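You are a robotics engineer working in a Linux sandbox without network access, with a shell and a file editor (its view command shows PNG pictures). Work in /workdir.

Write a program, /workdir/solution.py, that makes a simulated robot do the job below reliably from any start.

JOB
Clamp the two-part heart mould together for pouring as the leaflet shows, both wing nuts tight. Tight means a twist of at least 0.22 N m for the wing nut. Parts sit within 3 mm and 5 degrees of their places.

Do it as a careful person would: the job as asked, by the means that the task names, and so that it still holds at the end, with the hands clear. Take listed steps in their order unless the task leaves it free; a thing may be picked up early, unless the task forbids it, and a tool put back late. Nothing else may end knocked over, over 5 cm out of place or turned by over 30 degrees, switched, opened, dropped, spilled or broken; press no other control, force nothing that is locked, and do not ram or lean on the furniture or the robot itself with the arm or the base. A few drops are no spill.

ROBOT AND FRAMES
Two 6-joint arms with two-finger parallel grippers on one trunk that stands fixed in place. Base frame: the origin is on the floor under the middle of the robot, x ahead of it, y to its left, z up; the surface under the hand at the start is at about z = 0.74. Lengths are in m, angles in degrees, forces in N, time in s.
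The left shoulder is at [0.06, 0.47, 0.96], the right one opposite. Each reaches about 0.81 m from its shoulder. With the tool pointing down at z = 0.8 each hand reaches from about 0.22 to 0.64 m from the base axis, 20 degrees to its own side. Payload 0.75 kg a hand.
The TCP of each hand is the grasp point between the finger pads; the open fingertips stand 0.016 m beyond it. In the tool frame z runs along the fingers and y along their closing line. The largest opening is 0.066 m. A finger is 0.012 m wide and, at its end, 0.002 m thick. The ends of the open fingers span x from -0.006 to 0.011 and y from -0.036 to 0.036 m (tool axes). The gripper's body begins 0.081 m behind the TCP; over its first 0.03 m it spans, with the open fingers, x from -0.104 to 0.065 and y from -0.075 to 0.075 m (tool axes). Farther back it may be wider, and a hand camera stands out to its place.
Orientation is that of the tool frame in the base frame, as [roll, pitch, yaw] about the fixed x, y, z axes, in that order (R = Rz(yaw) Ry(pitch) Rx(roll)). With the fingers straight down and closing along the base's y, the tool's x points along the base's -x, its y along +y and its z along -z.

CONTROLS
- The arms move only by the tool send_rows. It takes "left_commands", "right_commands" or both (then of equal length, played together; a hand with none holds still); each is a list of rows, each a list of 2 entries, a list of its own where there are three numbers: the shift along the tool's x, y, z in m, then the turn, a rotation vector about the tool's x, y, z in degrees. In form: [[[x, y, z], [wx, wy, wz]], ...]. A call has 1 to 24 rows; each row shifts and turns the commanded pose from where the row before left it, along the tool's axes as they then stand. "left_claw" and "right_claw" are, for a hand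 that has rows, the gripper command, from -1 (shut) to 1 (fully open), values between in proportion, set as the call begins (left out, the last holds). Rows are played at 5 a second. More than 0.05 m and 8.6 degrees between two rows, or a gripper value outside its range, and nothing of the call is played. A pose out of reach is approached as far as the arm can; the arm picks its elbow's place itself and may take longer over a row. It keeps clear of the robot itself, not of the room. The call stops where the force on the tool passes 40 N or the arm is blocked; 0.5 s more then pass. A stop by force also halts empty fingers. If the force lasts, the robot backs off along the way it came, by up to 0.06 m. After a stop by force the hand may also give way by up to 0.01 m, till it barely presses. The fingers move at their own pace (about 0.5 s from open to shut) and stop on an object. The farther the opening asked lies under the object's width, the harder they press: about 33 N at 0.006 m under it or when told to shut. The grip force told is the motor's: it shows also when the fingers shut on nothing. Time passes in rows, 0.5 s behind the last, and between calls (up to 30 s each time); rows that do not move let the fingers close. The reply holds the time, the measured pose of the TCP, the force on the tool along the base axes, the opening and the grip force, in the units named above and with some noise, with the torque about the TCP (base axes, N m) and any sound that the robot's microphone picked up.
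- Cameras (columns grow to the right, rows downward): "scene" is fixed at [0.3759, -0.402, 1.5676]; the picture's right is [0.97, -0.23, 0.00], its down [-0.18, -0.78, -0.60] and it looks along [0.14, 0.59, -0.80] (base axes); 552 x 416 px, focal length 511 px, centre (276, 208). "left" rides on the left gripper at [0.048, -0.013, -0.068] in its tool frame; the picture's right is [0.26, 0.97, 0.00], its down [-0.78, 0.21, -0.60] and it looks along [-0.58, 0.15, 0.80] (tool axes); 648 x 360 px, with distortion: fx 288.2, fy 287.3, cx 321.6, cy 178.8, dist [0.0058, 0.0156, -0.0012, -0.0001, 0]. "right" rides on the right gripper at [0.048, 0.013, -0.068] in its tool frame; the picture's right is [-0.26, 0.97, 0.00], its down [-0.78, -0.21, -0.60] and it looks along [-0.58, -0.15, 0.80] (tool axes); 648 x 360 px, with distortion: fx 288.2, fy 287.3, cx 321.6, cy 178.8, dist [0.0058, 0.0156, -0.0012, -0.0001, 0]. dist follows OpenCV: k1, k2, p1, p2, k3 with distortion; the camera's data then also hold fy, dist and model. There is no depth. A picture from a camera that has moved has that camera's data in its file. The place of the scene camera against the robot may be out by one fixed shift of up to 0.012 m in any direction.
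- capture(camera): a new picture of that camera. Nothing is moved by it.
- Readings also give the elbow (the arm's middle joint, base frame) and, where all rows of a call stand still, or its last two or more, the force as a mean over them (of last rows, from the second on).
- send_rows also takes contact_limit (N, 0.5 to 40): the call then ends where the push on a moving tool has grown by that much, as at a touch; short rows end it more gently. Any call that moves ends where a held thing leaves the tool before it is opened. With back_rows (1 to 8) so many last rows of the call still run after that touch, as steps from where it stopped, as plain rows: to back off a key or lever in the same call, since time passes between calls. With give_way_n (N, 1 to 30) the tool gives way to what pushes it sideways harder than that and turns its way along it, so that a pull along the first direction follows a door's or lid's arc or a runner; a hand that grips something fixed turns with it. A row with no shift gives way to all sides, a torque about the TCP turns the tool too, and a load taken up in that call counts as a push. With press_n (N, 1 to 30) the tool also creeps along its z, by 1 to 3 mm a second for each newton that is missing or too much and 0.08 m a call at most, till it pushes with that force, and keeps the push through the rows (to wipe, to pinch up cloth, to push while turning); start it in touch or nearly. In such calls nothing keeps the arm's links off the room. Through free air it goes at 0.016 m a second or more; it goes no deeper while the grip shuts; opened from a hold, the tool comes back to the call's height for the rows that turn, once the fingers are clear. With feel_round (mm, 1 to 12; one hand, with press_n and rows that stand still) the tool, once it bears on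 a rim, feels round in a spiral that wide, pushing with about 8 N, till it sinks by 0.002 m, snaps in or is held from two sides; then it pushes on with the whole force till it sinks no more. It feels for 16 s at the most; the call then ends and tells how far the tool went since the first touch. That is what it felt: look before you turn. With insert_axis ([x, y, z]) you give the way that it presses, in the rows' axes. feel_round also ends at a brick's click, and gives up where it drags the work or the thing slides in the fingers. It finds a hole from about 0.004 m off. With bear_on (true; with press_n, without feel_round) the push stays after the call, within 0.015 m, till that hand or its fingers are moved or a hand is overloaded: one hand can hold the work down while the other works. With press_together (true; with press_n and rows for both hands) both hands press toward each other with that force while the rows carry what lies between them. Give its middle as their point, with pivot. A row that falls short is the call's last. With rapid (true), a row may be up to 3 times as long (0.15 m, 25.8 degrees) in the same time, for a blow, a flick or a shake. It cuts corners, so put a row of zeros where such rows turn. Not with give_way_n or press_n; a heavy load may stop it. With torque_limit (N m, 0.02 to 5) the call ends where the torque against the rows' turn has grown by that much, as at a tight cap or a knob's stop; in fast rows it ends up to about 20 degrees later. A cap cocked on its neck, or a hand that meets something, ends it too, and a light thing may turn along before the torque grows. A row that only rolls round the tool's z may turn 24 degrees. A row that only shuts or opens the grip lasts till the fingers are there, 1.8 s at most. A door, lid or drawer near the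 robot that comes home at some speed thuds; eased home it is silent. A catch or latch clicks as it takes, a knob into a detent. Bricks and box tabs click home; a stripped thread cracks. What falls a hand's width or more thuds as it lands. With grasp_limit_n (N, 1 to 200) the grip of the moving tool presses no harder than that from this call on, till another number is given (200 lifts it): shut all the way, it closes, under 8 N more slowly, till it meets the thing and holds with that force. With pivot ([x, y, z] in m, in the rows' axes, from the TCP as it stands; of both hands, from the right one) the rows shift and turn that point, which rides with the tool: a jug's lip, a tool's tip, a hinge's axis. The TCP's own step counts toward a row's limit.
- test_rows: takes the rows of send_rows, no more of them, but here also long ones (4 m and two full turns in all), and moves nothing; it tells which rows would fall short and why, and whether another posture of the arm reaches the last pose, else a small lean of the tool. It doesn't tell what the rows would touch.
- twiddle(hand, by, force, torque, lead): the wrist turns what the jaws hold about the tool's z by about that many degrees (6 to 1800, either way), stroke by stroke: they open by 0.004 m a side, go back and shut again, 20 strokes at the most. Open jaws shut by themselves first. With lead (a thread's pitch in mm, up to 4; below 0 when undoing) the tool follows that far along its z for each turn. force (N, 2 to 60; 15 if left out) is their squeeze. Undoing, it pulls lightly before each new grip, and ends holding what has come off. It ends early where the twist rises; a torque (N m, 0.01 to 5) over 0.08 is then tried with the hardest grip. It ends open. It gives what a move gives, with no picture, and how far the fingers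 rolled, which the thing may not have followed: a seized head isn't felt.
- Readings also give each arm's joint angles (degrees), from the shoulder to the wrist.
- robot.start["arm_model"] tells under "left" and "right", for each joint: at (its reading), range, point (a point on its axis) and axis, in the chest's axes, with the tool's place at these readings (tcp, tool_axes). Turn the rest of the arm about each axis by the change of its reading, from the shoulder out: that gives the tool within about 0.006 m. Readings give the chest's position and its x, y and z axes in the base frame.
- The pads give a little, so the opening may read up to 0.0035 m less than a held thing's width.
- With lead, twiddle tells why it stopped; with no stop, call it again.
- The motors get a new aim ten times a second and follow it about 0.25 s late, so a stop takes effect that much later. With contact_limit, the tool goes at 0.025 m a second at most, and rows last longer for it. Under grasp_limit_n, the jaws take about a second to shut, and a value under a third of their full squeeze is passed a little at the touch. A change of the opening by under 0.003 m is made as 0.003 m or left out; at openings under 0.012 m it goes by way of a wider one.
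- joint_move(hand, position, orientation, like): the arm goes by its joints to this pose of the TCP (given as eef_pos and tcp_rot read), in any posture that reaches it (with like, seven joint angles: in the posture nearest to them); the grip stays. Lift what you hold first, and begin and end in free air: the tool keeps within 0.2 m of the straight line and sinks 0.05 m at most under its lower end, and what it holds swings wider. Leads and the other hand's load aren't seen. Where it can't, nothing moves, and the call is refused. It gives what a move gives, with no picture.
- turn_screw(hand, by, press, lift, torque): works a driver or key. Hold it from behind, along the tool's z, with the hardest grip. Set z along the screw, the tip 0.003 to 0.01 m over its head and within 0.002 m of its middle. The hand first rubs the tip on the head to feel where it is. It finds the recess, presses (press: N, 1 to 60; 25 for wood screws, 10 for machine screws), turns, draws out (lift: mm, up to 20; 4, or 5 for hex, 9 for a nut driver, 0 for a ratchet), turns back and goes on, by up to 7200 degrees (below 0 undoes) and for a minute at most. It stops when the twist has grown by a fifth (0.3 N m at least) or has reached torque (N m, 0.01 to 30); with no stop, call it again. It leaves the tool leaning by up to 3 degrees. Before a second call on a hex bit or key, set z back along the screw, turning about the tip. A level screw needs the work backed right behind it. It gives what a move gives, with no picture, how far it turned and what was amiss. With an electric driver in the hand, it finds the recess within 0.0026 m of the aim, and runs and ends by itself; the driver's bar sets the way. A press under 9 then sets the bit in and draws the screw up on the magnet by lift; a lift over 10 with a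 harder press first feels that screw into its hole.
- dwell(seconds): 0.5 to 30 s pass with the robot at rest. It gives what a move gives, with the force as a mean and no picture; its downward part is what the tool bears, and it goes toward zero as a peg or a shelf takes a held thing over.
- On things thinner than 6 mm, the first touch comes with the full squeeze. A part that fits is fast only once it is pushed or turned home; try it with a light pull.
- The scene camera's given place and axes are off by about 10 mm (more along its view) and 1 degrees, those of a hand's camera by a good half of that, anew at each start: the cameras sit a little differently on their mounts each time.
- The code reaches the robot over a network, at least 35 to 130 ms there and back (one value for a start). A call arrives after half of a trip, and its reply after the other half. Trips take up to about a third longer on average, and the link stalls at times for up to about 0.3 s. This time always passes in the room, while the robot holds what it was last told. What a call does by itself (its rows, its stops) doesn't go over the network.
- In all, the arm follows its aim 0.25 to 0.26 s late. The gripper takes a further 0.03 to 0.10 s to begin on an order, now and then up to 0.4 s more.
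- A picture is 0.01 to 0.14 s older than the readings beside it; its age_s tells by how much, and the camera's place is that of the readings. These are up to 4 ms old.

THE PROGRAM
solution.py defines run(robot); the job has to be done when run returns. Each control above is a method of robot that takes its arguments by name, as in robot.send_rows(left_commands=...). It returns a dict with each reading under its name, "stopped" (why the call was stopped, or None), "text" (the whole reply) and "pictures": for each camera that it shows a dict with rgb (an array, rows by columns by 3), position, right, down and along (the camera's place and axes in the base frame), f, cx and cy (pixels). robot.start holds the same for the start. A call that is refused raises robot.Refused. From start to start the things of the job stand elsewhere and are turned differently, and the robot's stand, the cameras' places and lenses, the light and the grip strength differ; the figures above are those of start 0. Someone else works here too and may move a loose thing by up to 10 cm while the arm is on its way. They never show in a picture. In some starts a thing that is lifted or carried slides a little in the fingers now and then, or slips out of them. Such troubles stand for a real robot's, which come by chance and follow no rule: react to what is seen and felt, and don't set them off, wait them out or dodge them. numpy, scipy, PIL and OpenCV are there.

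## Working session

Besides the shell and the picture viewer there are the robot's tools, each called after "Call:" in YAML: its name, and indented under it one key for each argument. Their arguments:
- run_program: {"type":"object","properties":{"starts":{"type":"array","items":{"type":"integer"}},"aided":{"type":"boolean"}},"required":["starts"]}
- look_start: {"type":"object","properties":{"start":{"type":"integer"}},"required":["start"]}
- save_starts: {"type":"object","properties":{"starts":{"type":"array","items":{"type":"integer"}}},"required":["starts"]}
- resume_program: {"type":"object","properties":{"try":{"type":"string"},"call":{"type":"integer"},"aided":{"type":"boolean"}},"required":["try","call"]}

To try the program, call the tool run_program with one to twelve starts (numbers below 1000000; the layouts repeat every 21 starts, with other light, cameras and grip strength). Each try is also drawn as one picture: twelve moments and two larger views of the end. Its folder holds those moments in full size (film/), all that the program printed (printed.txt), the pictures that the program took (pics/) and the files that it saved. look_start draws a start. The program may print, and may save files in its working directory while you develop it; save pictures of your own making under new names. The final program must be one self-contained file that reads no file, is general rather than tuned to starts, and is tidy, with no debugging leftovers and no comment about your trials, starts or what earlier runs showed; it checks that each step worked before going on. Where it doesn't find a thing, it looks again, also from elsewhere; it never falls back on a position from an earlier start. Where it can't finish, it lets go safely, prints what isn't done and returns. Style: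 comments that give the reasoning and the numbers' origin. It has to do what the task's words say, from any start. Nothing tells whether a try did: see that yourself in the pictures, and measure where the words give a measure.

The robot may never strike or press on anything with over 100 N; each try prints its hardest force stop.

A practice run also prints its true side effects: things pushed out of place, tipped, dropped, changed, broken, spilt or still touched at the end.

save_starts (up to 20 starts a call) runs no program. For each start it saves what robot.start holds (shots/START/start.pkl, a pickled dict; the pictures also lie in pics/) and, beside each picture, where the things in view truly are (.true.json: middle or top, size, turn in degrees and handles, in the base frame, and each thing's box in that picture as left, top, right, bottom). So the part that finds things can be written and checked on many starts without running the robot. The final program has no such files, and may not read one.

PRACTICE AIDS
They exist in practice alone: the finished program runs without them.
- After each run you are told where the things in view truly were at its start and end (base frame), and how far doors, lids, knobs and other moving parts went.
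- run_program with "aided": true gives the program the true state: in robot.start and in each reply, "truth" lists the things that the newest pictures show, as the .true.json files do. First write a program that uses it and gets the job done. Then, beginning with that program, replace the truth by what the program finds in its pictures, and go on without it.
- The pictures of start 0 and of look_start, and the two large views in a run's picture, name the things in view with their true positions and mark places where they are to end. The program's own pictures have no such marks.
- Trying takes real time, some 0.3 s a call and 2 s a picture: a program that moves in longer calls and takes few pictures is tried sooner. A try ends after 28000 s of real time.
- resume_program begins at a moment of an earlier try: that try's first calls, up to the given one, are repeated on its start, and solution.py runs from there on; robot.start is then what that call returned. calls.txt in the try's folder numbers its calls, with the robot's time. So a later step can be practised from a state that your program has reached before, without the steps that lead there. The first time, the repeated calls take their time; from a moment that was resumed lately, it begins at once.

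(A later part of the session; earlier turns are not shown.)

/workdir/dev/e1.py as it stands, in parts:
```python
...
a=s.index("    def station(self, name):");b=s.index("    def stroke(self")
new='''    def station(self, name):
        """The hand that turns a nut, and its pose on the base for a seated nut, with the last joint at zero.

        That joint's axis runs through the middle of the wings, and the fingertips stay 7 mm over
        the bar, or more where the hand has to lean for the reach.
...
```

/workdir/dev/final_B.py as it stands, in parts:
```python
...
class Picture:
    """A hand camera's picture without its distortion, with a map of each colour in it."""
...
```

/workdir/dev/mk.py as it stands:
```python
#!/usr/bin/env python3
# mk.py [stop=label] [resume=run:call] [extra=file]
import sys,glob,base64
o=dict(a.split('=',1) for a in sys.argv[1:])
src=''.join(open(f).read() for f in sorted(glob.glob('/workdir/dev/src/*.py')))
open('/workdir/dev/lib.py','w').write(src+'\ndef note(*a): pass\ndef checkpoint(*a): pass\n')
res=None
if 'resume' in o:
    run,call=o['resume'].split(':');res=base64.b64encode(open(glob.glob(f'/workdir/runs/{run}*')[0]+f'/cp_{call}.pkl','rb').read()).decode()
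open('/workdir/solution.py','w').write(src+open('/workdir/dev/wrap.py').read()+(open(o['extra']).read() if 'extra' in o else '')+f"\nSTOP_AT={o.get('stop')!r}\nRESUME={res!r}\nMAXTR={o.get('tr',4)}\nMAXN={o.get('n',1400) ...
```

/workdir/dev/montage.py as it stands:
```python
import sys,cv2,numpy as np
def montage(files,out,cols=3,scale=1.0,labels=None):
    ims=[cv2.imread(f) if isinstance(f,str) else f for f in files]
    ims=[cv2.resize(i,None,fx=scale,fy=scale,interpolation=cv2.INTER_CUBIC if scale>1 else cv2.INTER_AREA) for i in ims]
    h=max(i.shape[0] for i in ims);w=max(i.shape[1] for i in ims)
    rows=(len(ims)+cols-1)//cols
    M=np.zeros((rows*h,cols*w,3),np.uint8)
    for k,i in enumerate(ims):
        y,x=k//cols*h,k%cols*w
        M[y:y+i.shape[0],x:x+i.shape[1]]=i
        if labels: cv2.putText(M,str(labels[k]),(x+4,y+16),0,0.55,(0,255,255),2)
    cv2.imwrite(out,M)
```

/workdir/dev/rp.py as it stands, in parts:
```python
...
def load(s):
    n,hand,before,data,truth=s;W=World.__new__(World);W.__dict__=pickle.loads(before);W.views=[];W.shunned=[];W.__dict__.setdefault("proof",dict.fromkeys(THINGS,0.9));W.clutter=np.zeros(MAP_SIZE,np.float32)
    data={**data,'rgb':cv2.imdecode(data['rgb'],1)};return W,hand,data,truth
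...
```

View /workdir/runs/053_start1006/film.png

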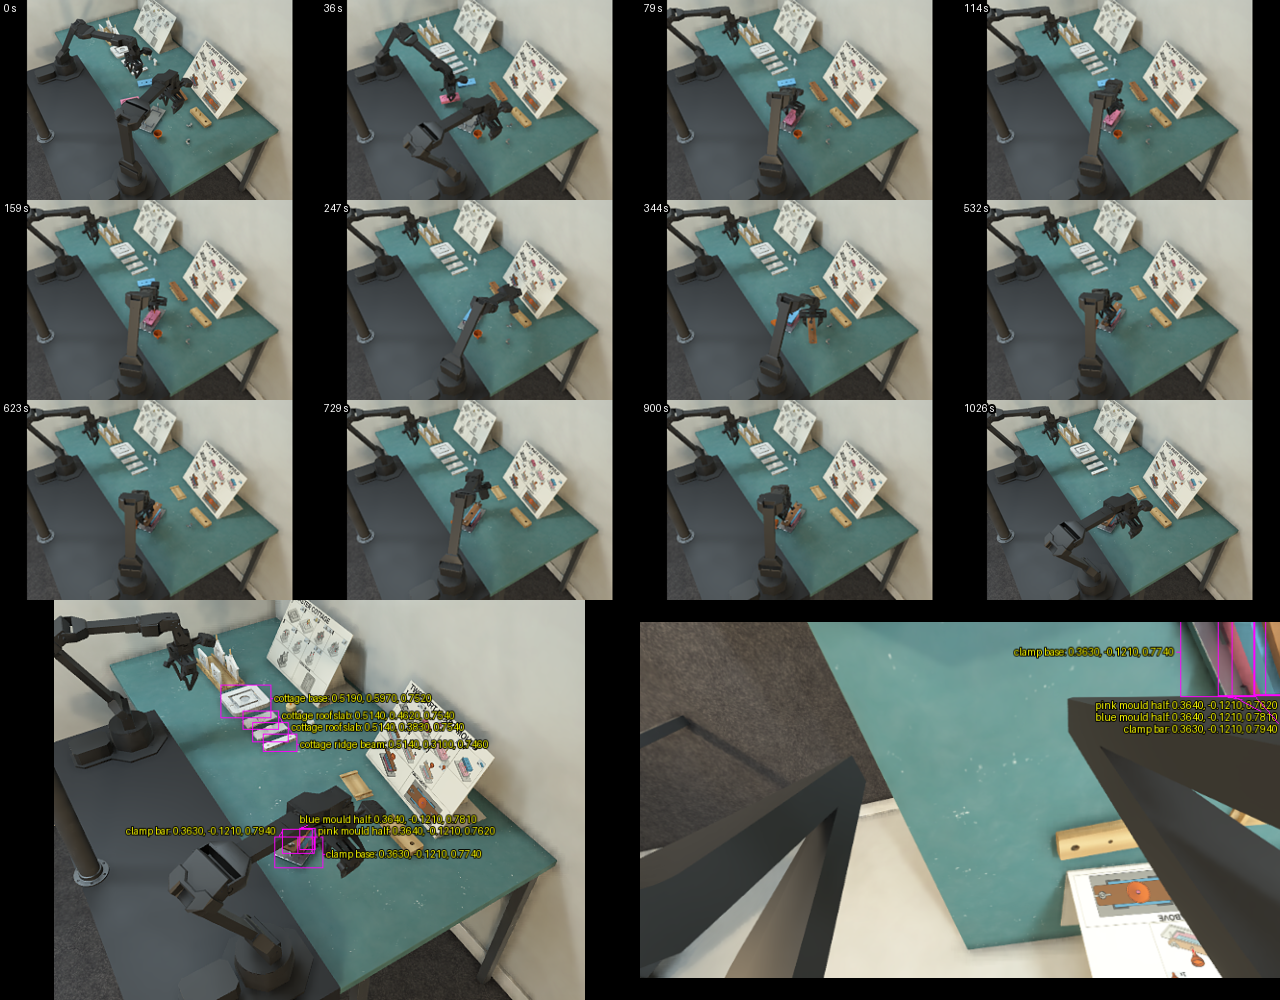

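View /workdir/view/a.png

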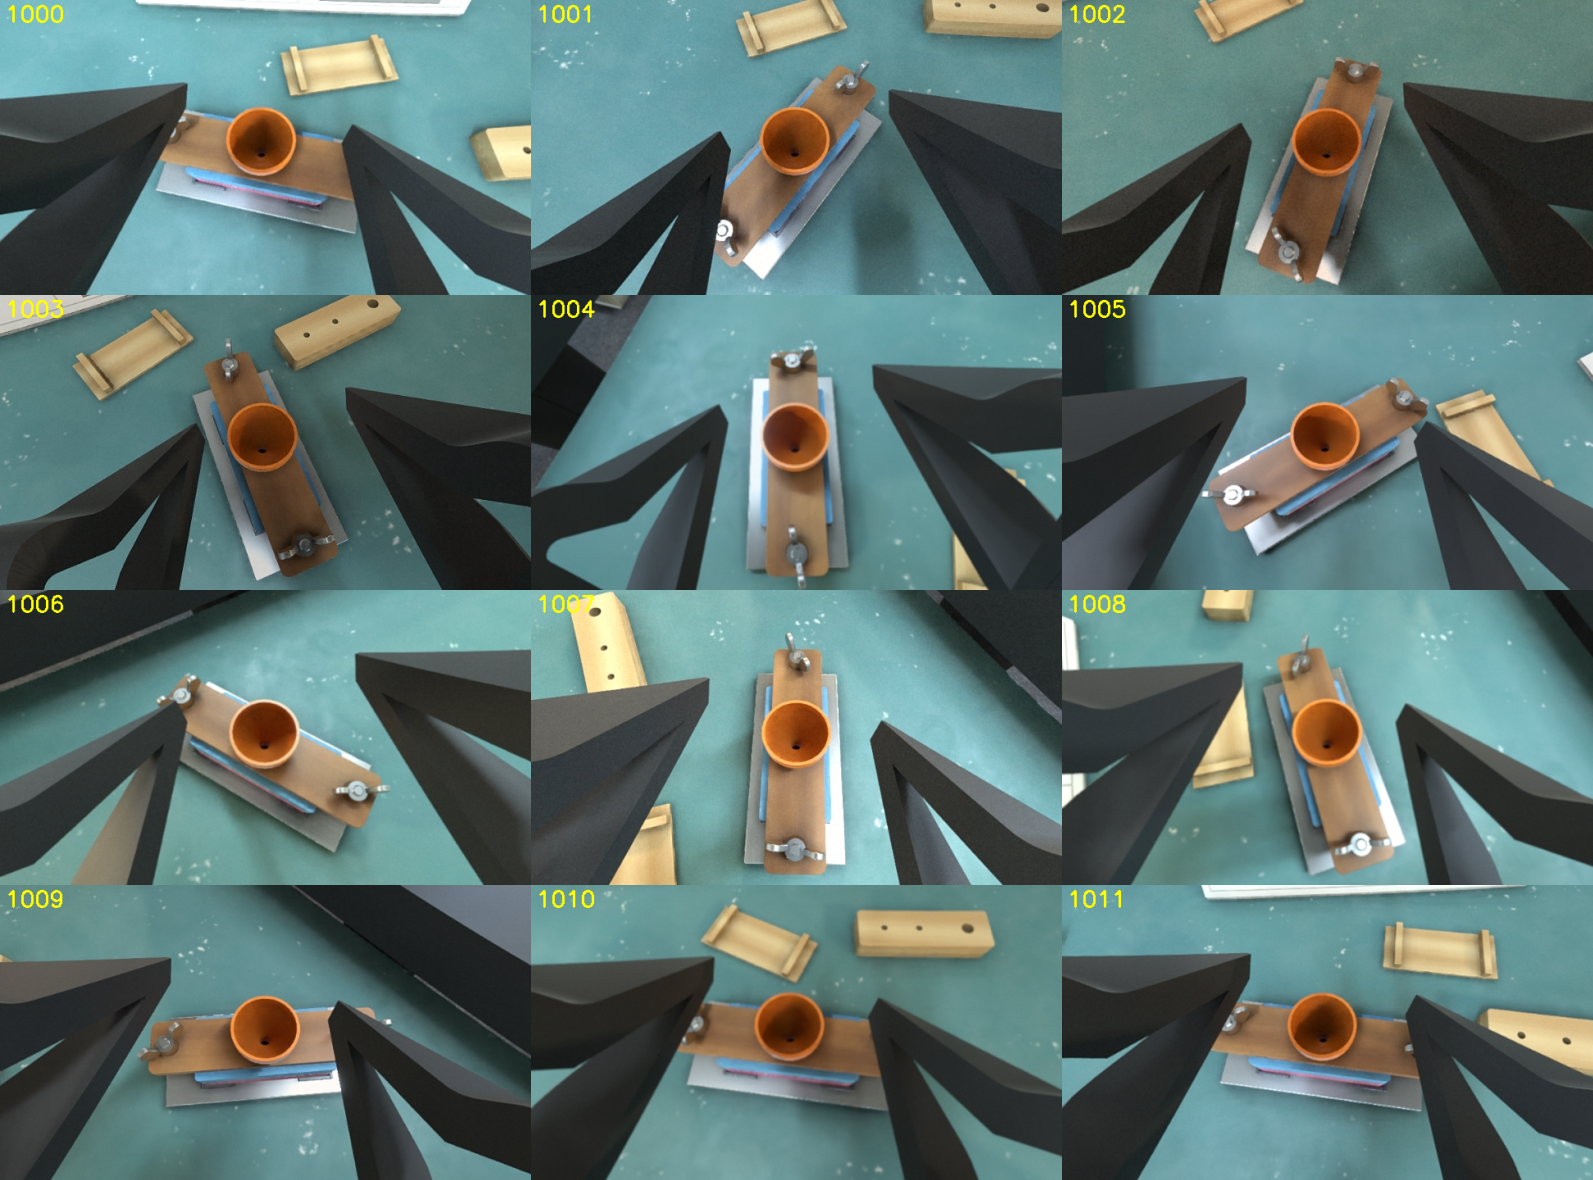

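```bash
cd /workdir/dev; export OMP_NUM_THREADS=1; cat > pinpics.py <<'E'
import sys,glob,cv2,json,numpy as np
from montage import montage
from lib import Picture
ims=[]
for d in sorted(glob.glob(f'/workdir/runs/{sys.argv[1]}_start*')):
    F=sorted([f for f in glob.glob(d+'/pics/*.png') if 'scene' not in f],key=lambda f:int(f.split('/')[-1].split('_')[0]))
    best=None
    for f in F[int(len(F)*.75):10:-1]:
        im=cv2.imread(f);D=json.load(open(f[:-3]+'json'));D['rgb']=im[...,::-1].copy()
        m=cv2.morphologyEx((Picture(D,None).colours['blue']>.5).astype(np.uint8),cv2.MORPH_CLOSE,np.ones((5,5)))
        C=cv2.findContours(m,cv2.RETR_EXTERNAL,cv2.CHAIN_APPROX_SIMPLE)[0]
        if not C: continue
        c=max(C,key=cv2.contourArea);(x,y),(w,h),a=cv2.minAreaRect(c);A=cv2.contourArea(c);bx,by,bw,bh=cv2.boundingRect(c)
        if A>6500 and A/(w*h)>.74 and max(w,h)/min(w,h)<2.6 and by>1 and bx>1:
            s=int(max(bw,bh)*.62);im=cv2.getRectSubPix(im,(2*s,int(1.5*s)),(x,y));best=cv2.resize(im,(400,300),interpolation=cv2.INTER_CUBIC);break
    if best is None: best=np.zeros((300,400,3),np.uint8)
    cv2.putText(best,d[-4:]+' '+f.split('/')[-1][:3],(6,22),0,.7,(0,255,255),2);ims.append(best)
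montage(ims,'/workdir/view/a.png',4,1)
E
./mk.py >/dev/null; ./final.py >/dev/null; cmp ../solution.py final_B.py && echo same; python pinpics.py 053
```

```text
same
```

View /workdir/view/a.png

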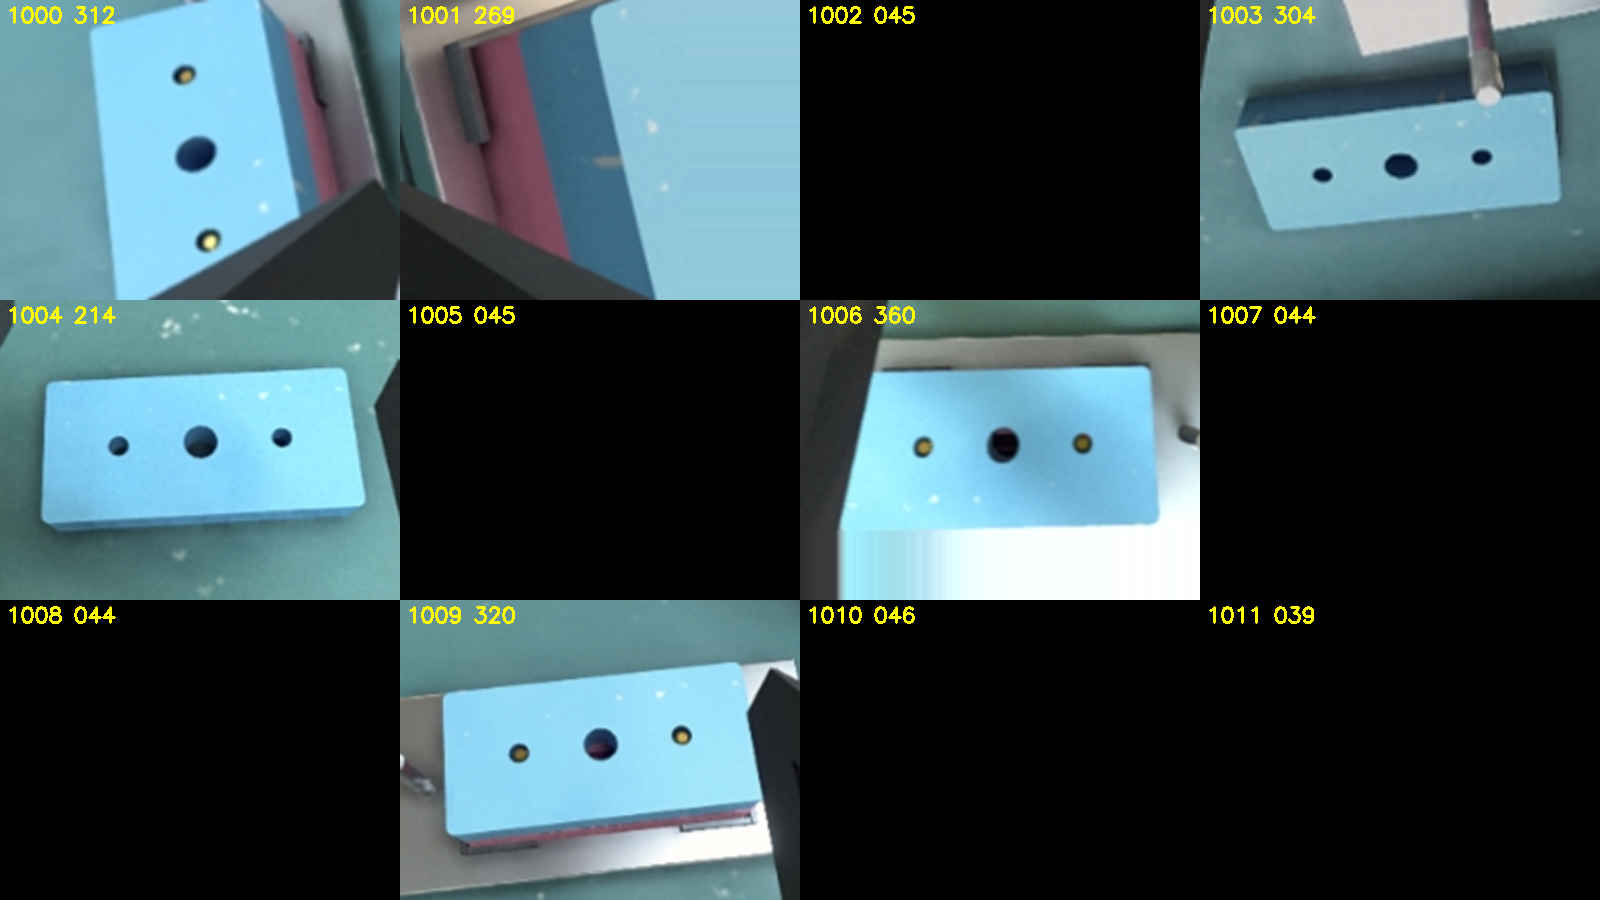

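```bash
cd /workdir/dev; export OMP_NUM_THREADS=1; cat > pinpics.py <<'E'
import sys,glob,cv2,json,numpy as np
from montage import montage
from lib import Picture
ims=[]
for d in sorted(glob.glob(f'/workdir/runs/{sys.argv[1]}_start*')):
    F=sorted([f for f in glob.glob(d+'/pics/*.png') if 'scene' not in f],key=lambda f:int(f.split('/')[-1].split('_')[0]))
    best=(0,np.zeros((250,450,3),np.uint8),'')
    for f in F[int(len(F)*.7):25:-1]:
        im=cv2.imread(f);D=json.load(open(f[:-3]+'json'));D['rgb']=im[...,::-1].copy()
        P=Picture(D,None);m=cv2.morphologyEx((P.colours['blue']>.5).astype(np.uint8),cv2.MORPH_OPEN,np.ones((3,3)))
        gold=(P.rgb[...,0]>P.rgb[...,2]*1.3+8)&(P.rgb[...,1]>P.rgb[...,2]*1.2+5)
        n,lab,st,c=cv2.connectedComponentsWithStats(gold.astype(np.uint8))
        ok=[k for k in range(1,n) if 5<st[k,4]<400 and np.mean([m[int(np.clip(c[k,1]+r*np.sin(a),0,359)),int(np.clip(c[k,0]+r*np.cos(a),0,647))] for a in np.arange(12)*.52 for r in [7+1.3*np.sqrt(st[k,4])]])>.7]
        if len(ok)>best[0]:
            best=(len(ok),cv2.resize(im,(450,250),interpolation=cv2.INTER_AREA),f.split('/')[-1][:3])
            if len(ok)>=2: break
    cv2.putText(best[1],f'{d[-4:]} {best[2]}',(6,242),0,.7,(0,255,255),2);ims.append(best[1]);print(d[-4:],best[0],best[2],end='; ')
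montage(ims,'/workdir/view/a.png',3,1.18)
E
python pinpics.py 053
```

```text
1000 2 349; 1001 2 265; 1002 2 271; 1003 2 342; 1004 2 379; 1005 2 322; 1006 2 360; 1007 2 287; 1008 2 333; 1009 2 326; 1010 2 243; 1011 2 337; 
```

View /workdir/view/a.png

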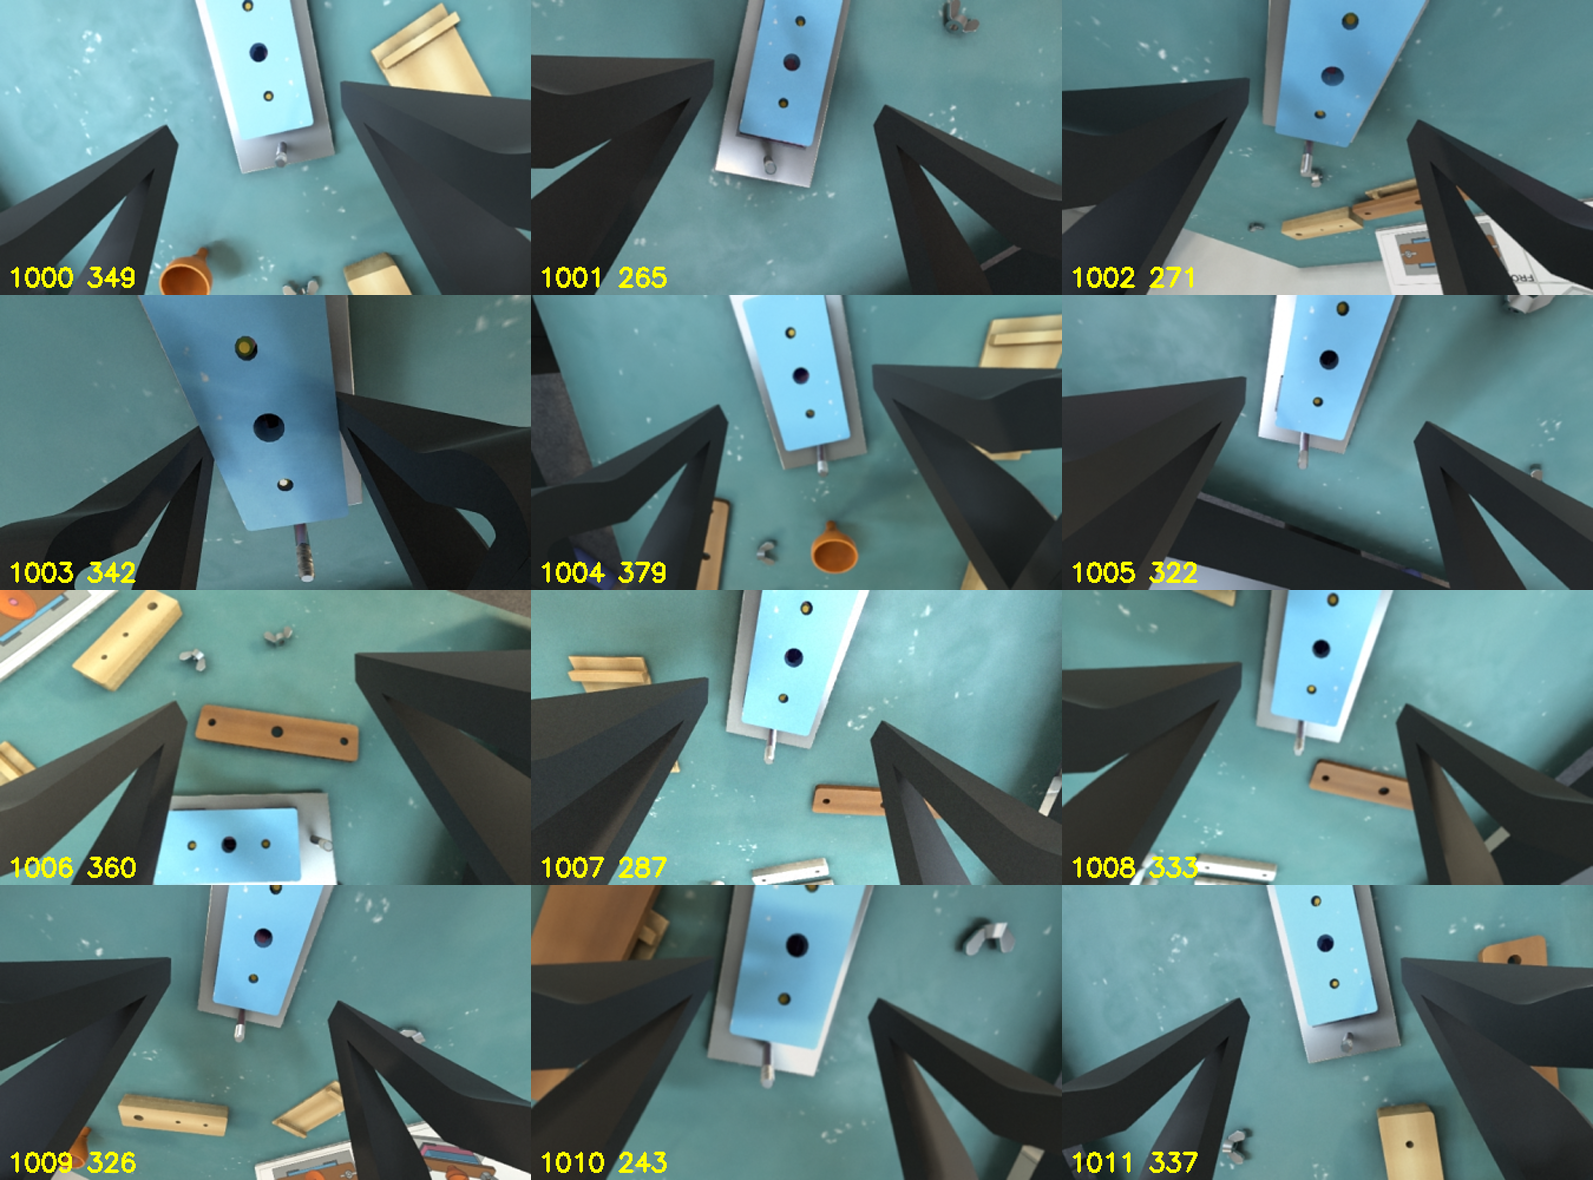

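```bash
cd /workdir; cmp solution.py dev/final_B.py && echo same; wc -l solution.py; ls
```

```text
same
2109 solution.py
dev
pics
runs
shots
solution.py
start0
view
```

```bash
cd /workdir; ls runs | tail -15; d=$(ls -d runs/*053*1010* 2>/dev/null | head -1); echo $d; ls $d/pics | grep '^243'; sed -n 1,60p dev/pinpics.py
```

```text
052_start281
052_start290
052_start311
053_start1000
053_start1001
053_start1002
053_start1003
053_start1004
053_start1005
053_start1006
053_start1007
053_start1008
053_start1009
053_start1010
053_start1011
runs/053_start1010
243_left.json
243_left.png
import sys,glob,cv2,json,numpy as np
from montage import montage
from lib import Picture
ims=[]
for d in sorted(glob.glob(f'/workdir/runs/{sys.argv[1]}_start*')):
    F=sorted([f for f in glob.glob(d+'/pics/*.png') if 'scene' not in f],key=lambda f:int(f.split('/')[-1].split('_')[0]))
    best=(0,np.zeros((250,450,3),np.uint8),'')
    for f in F[int(len(F)*.7):25:-1]:
        im=cv2.imread(f);D=json.load(open(f[:-3]+'json'));D['rgb']=im[...,::-1].copy()
        P=Picture(D,None);m=cv2.morphologyEx((P.colours['blue']>.5).astype(np.uint8),cv2.MORPH_OPEN,np.ones((3,3)))
        gold=(P.rgb[...,0]>P.rgb[...,2]*1.3+8)&(P.rgb[...,1]>P.rgb[...,2]*1.2+5)
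        n,lab,st,c=cv2.connectedComponentsWithStats(gold.astype(np.uint8))
        ok=[k for k in range(1,n) if 5<st[k,4]<400 and np.mean([m[int(np.clip(c[k,1]+r*np.sin(a),0,359)),int(np.clip(c[k,0]+r*np.cos(a),0,647))] for a in np.arange(12)*.52 for r in [7+1.3*np.sqrt(st[k,4])]])>.7]
        if len(ok)>best[0]:
            best=(len(ok),cv2.resize(im,(450,250),interpolation=cv2.INTER_AREA),f.split('/')[-1][:3])
            if len(ok)>=2: break
    cv2.putText(best[1],f'{d[-4:]} {best[2]}',(6,242),0,.7,(0,255,255),2);ims.append(best[1]);print(d[-4:],best[0],best[2],end='; ')
montage(ims,'/workdir/view/a.png',3,1.18)
```

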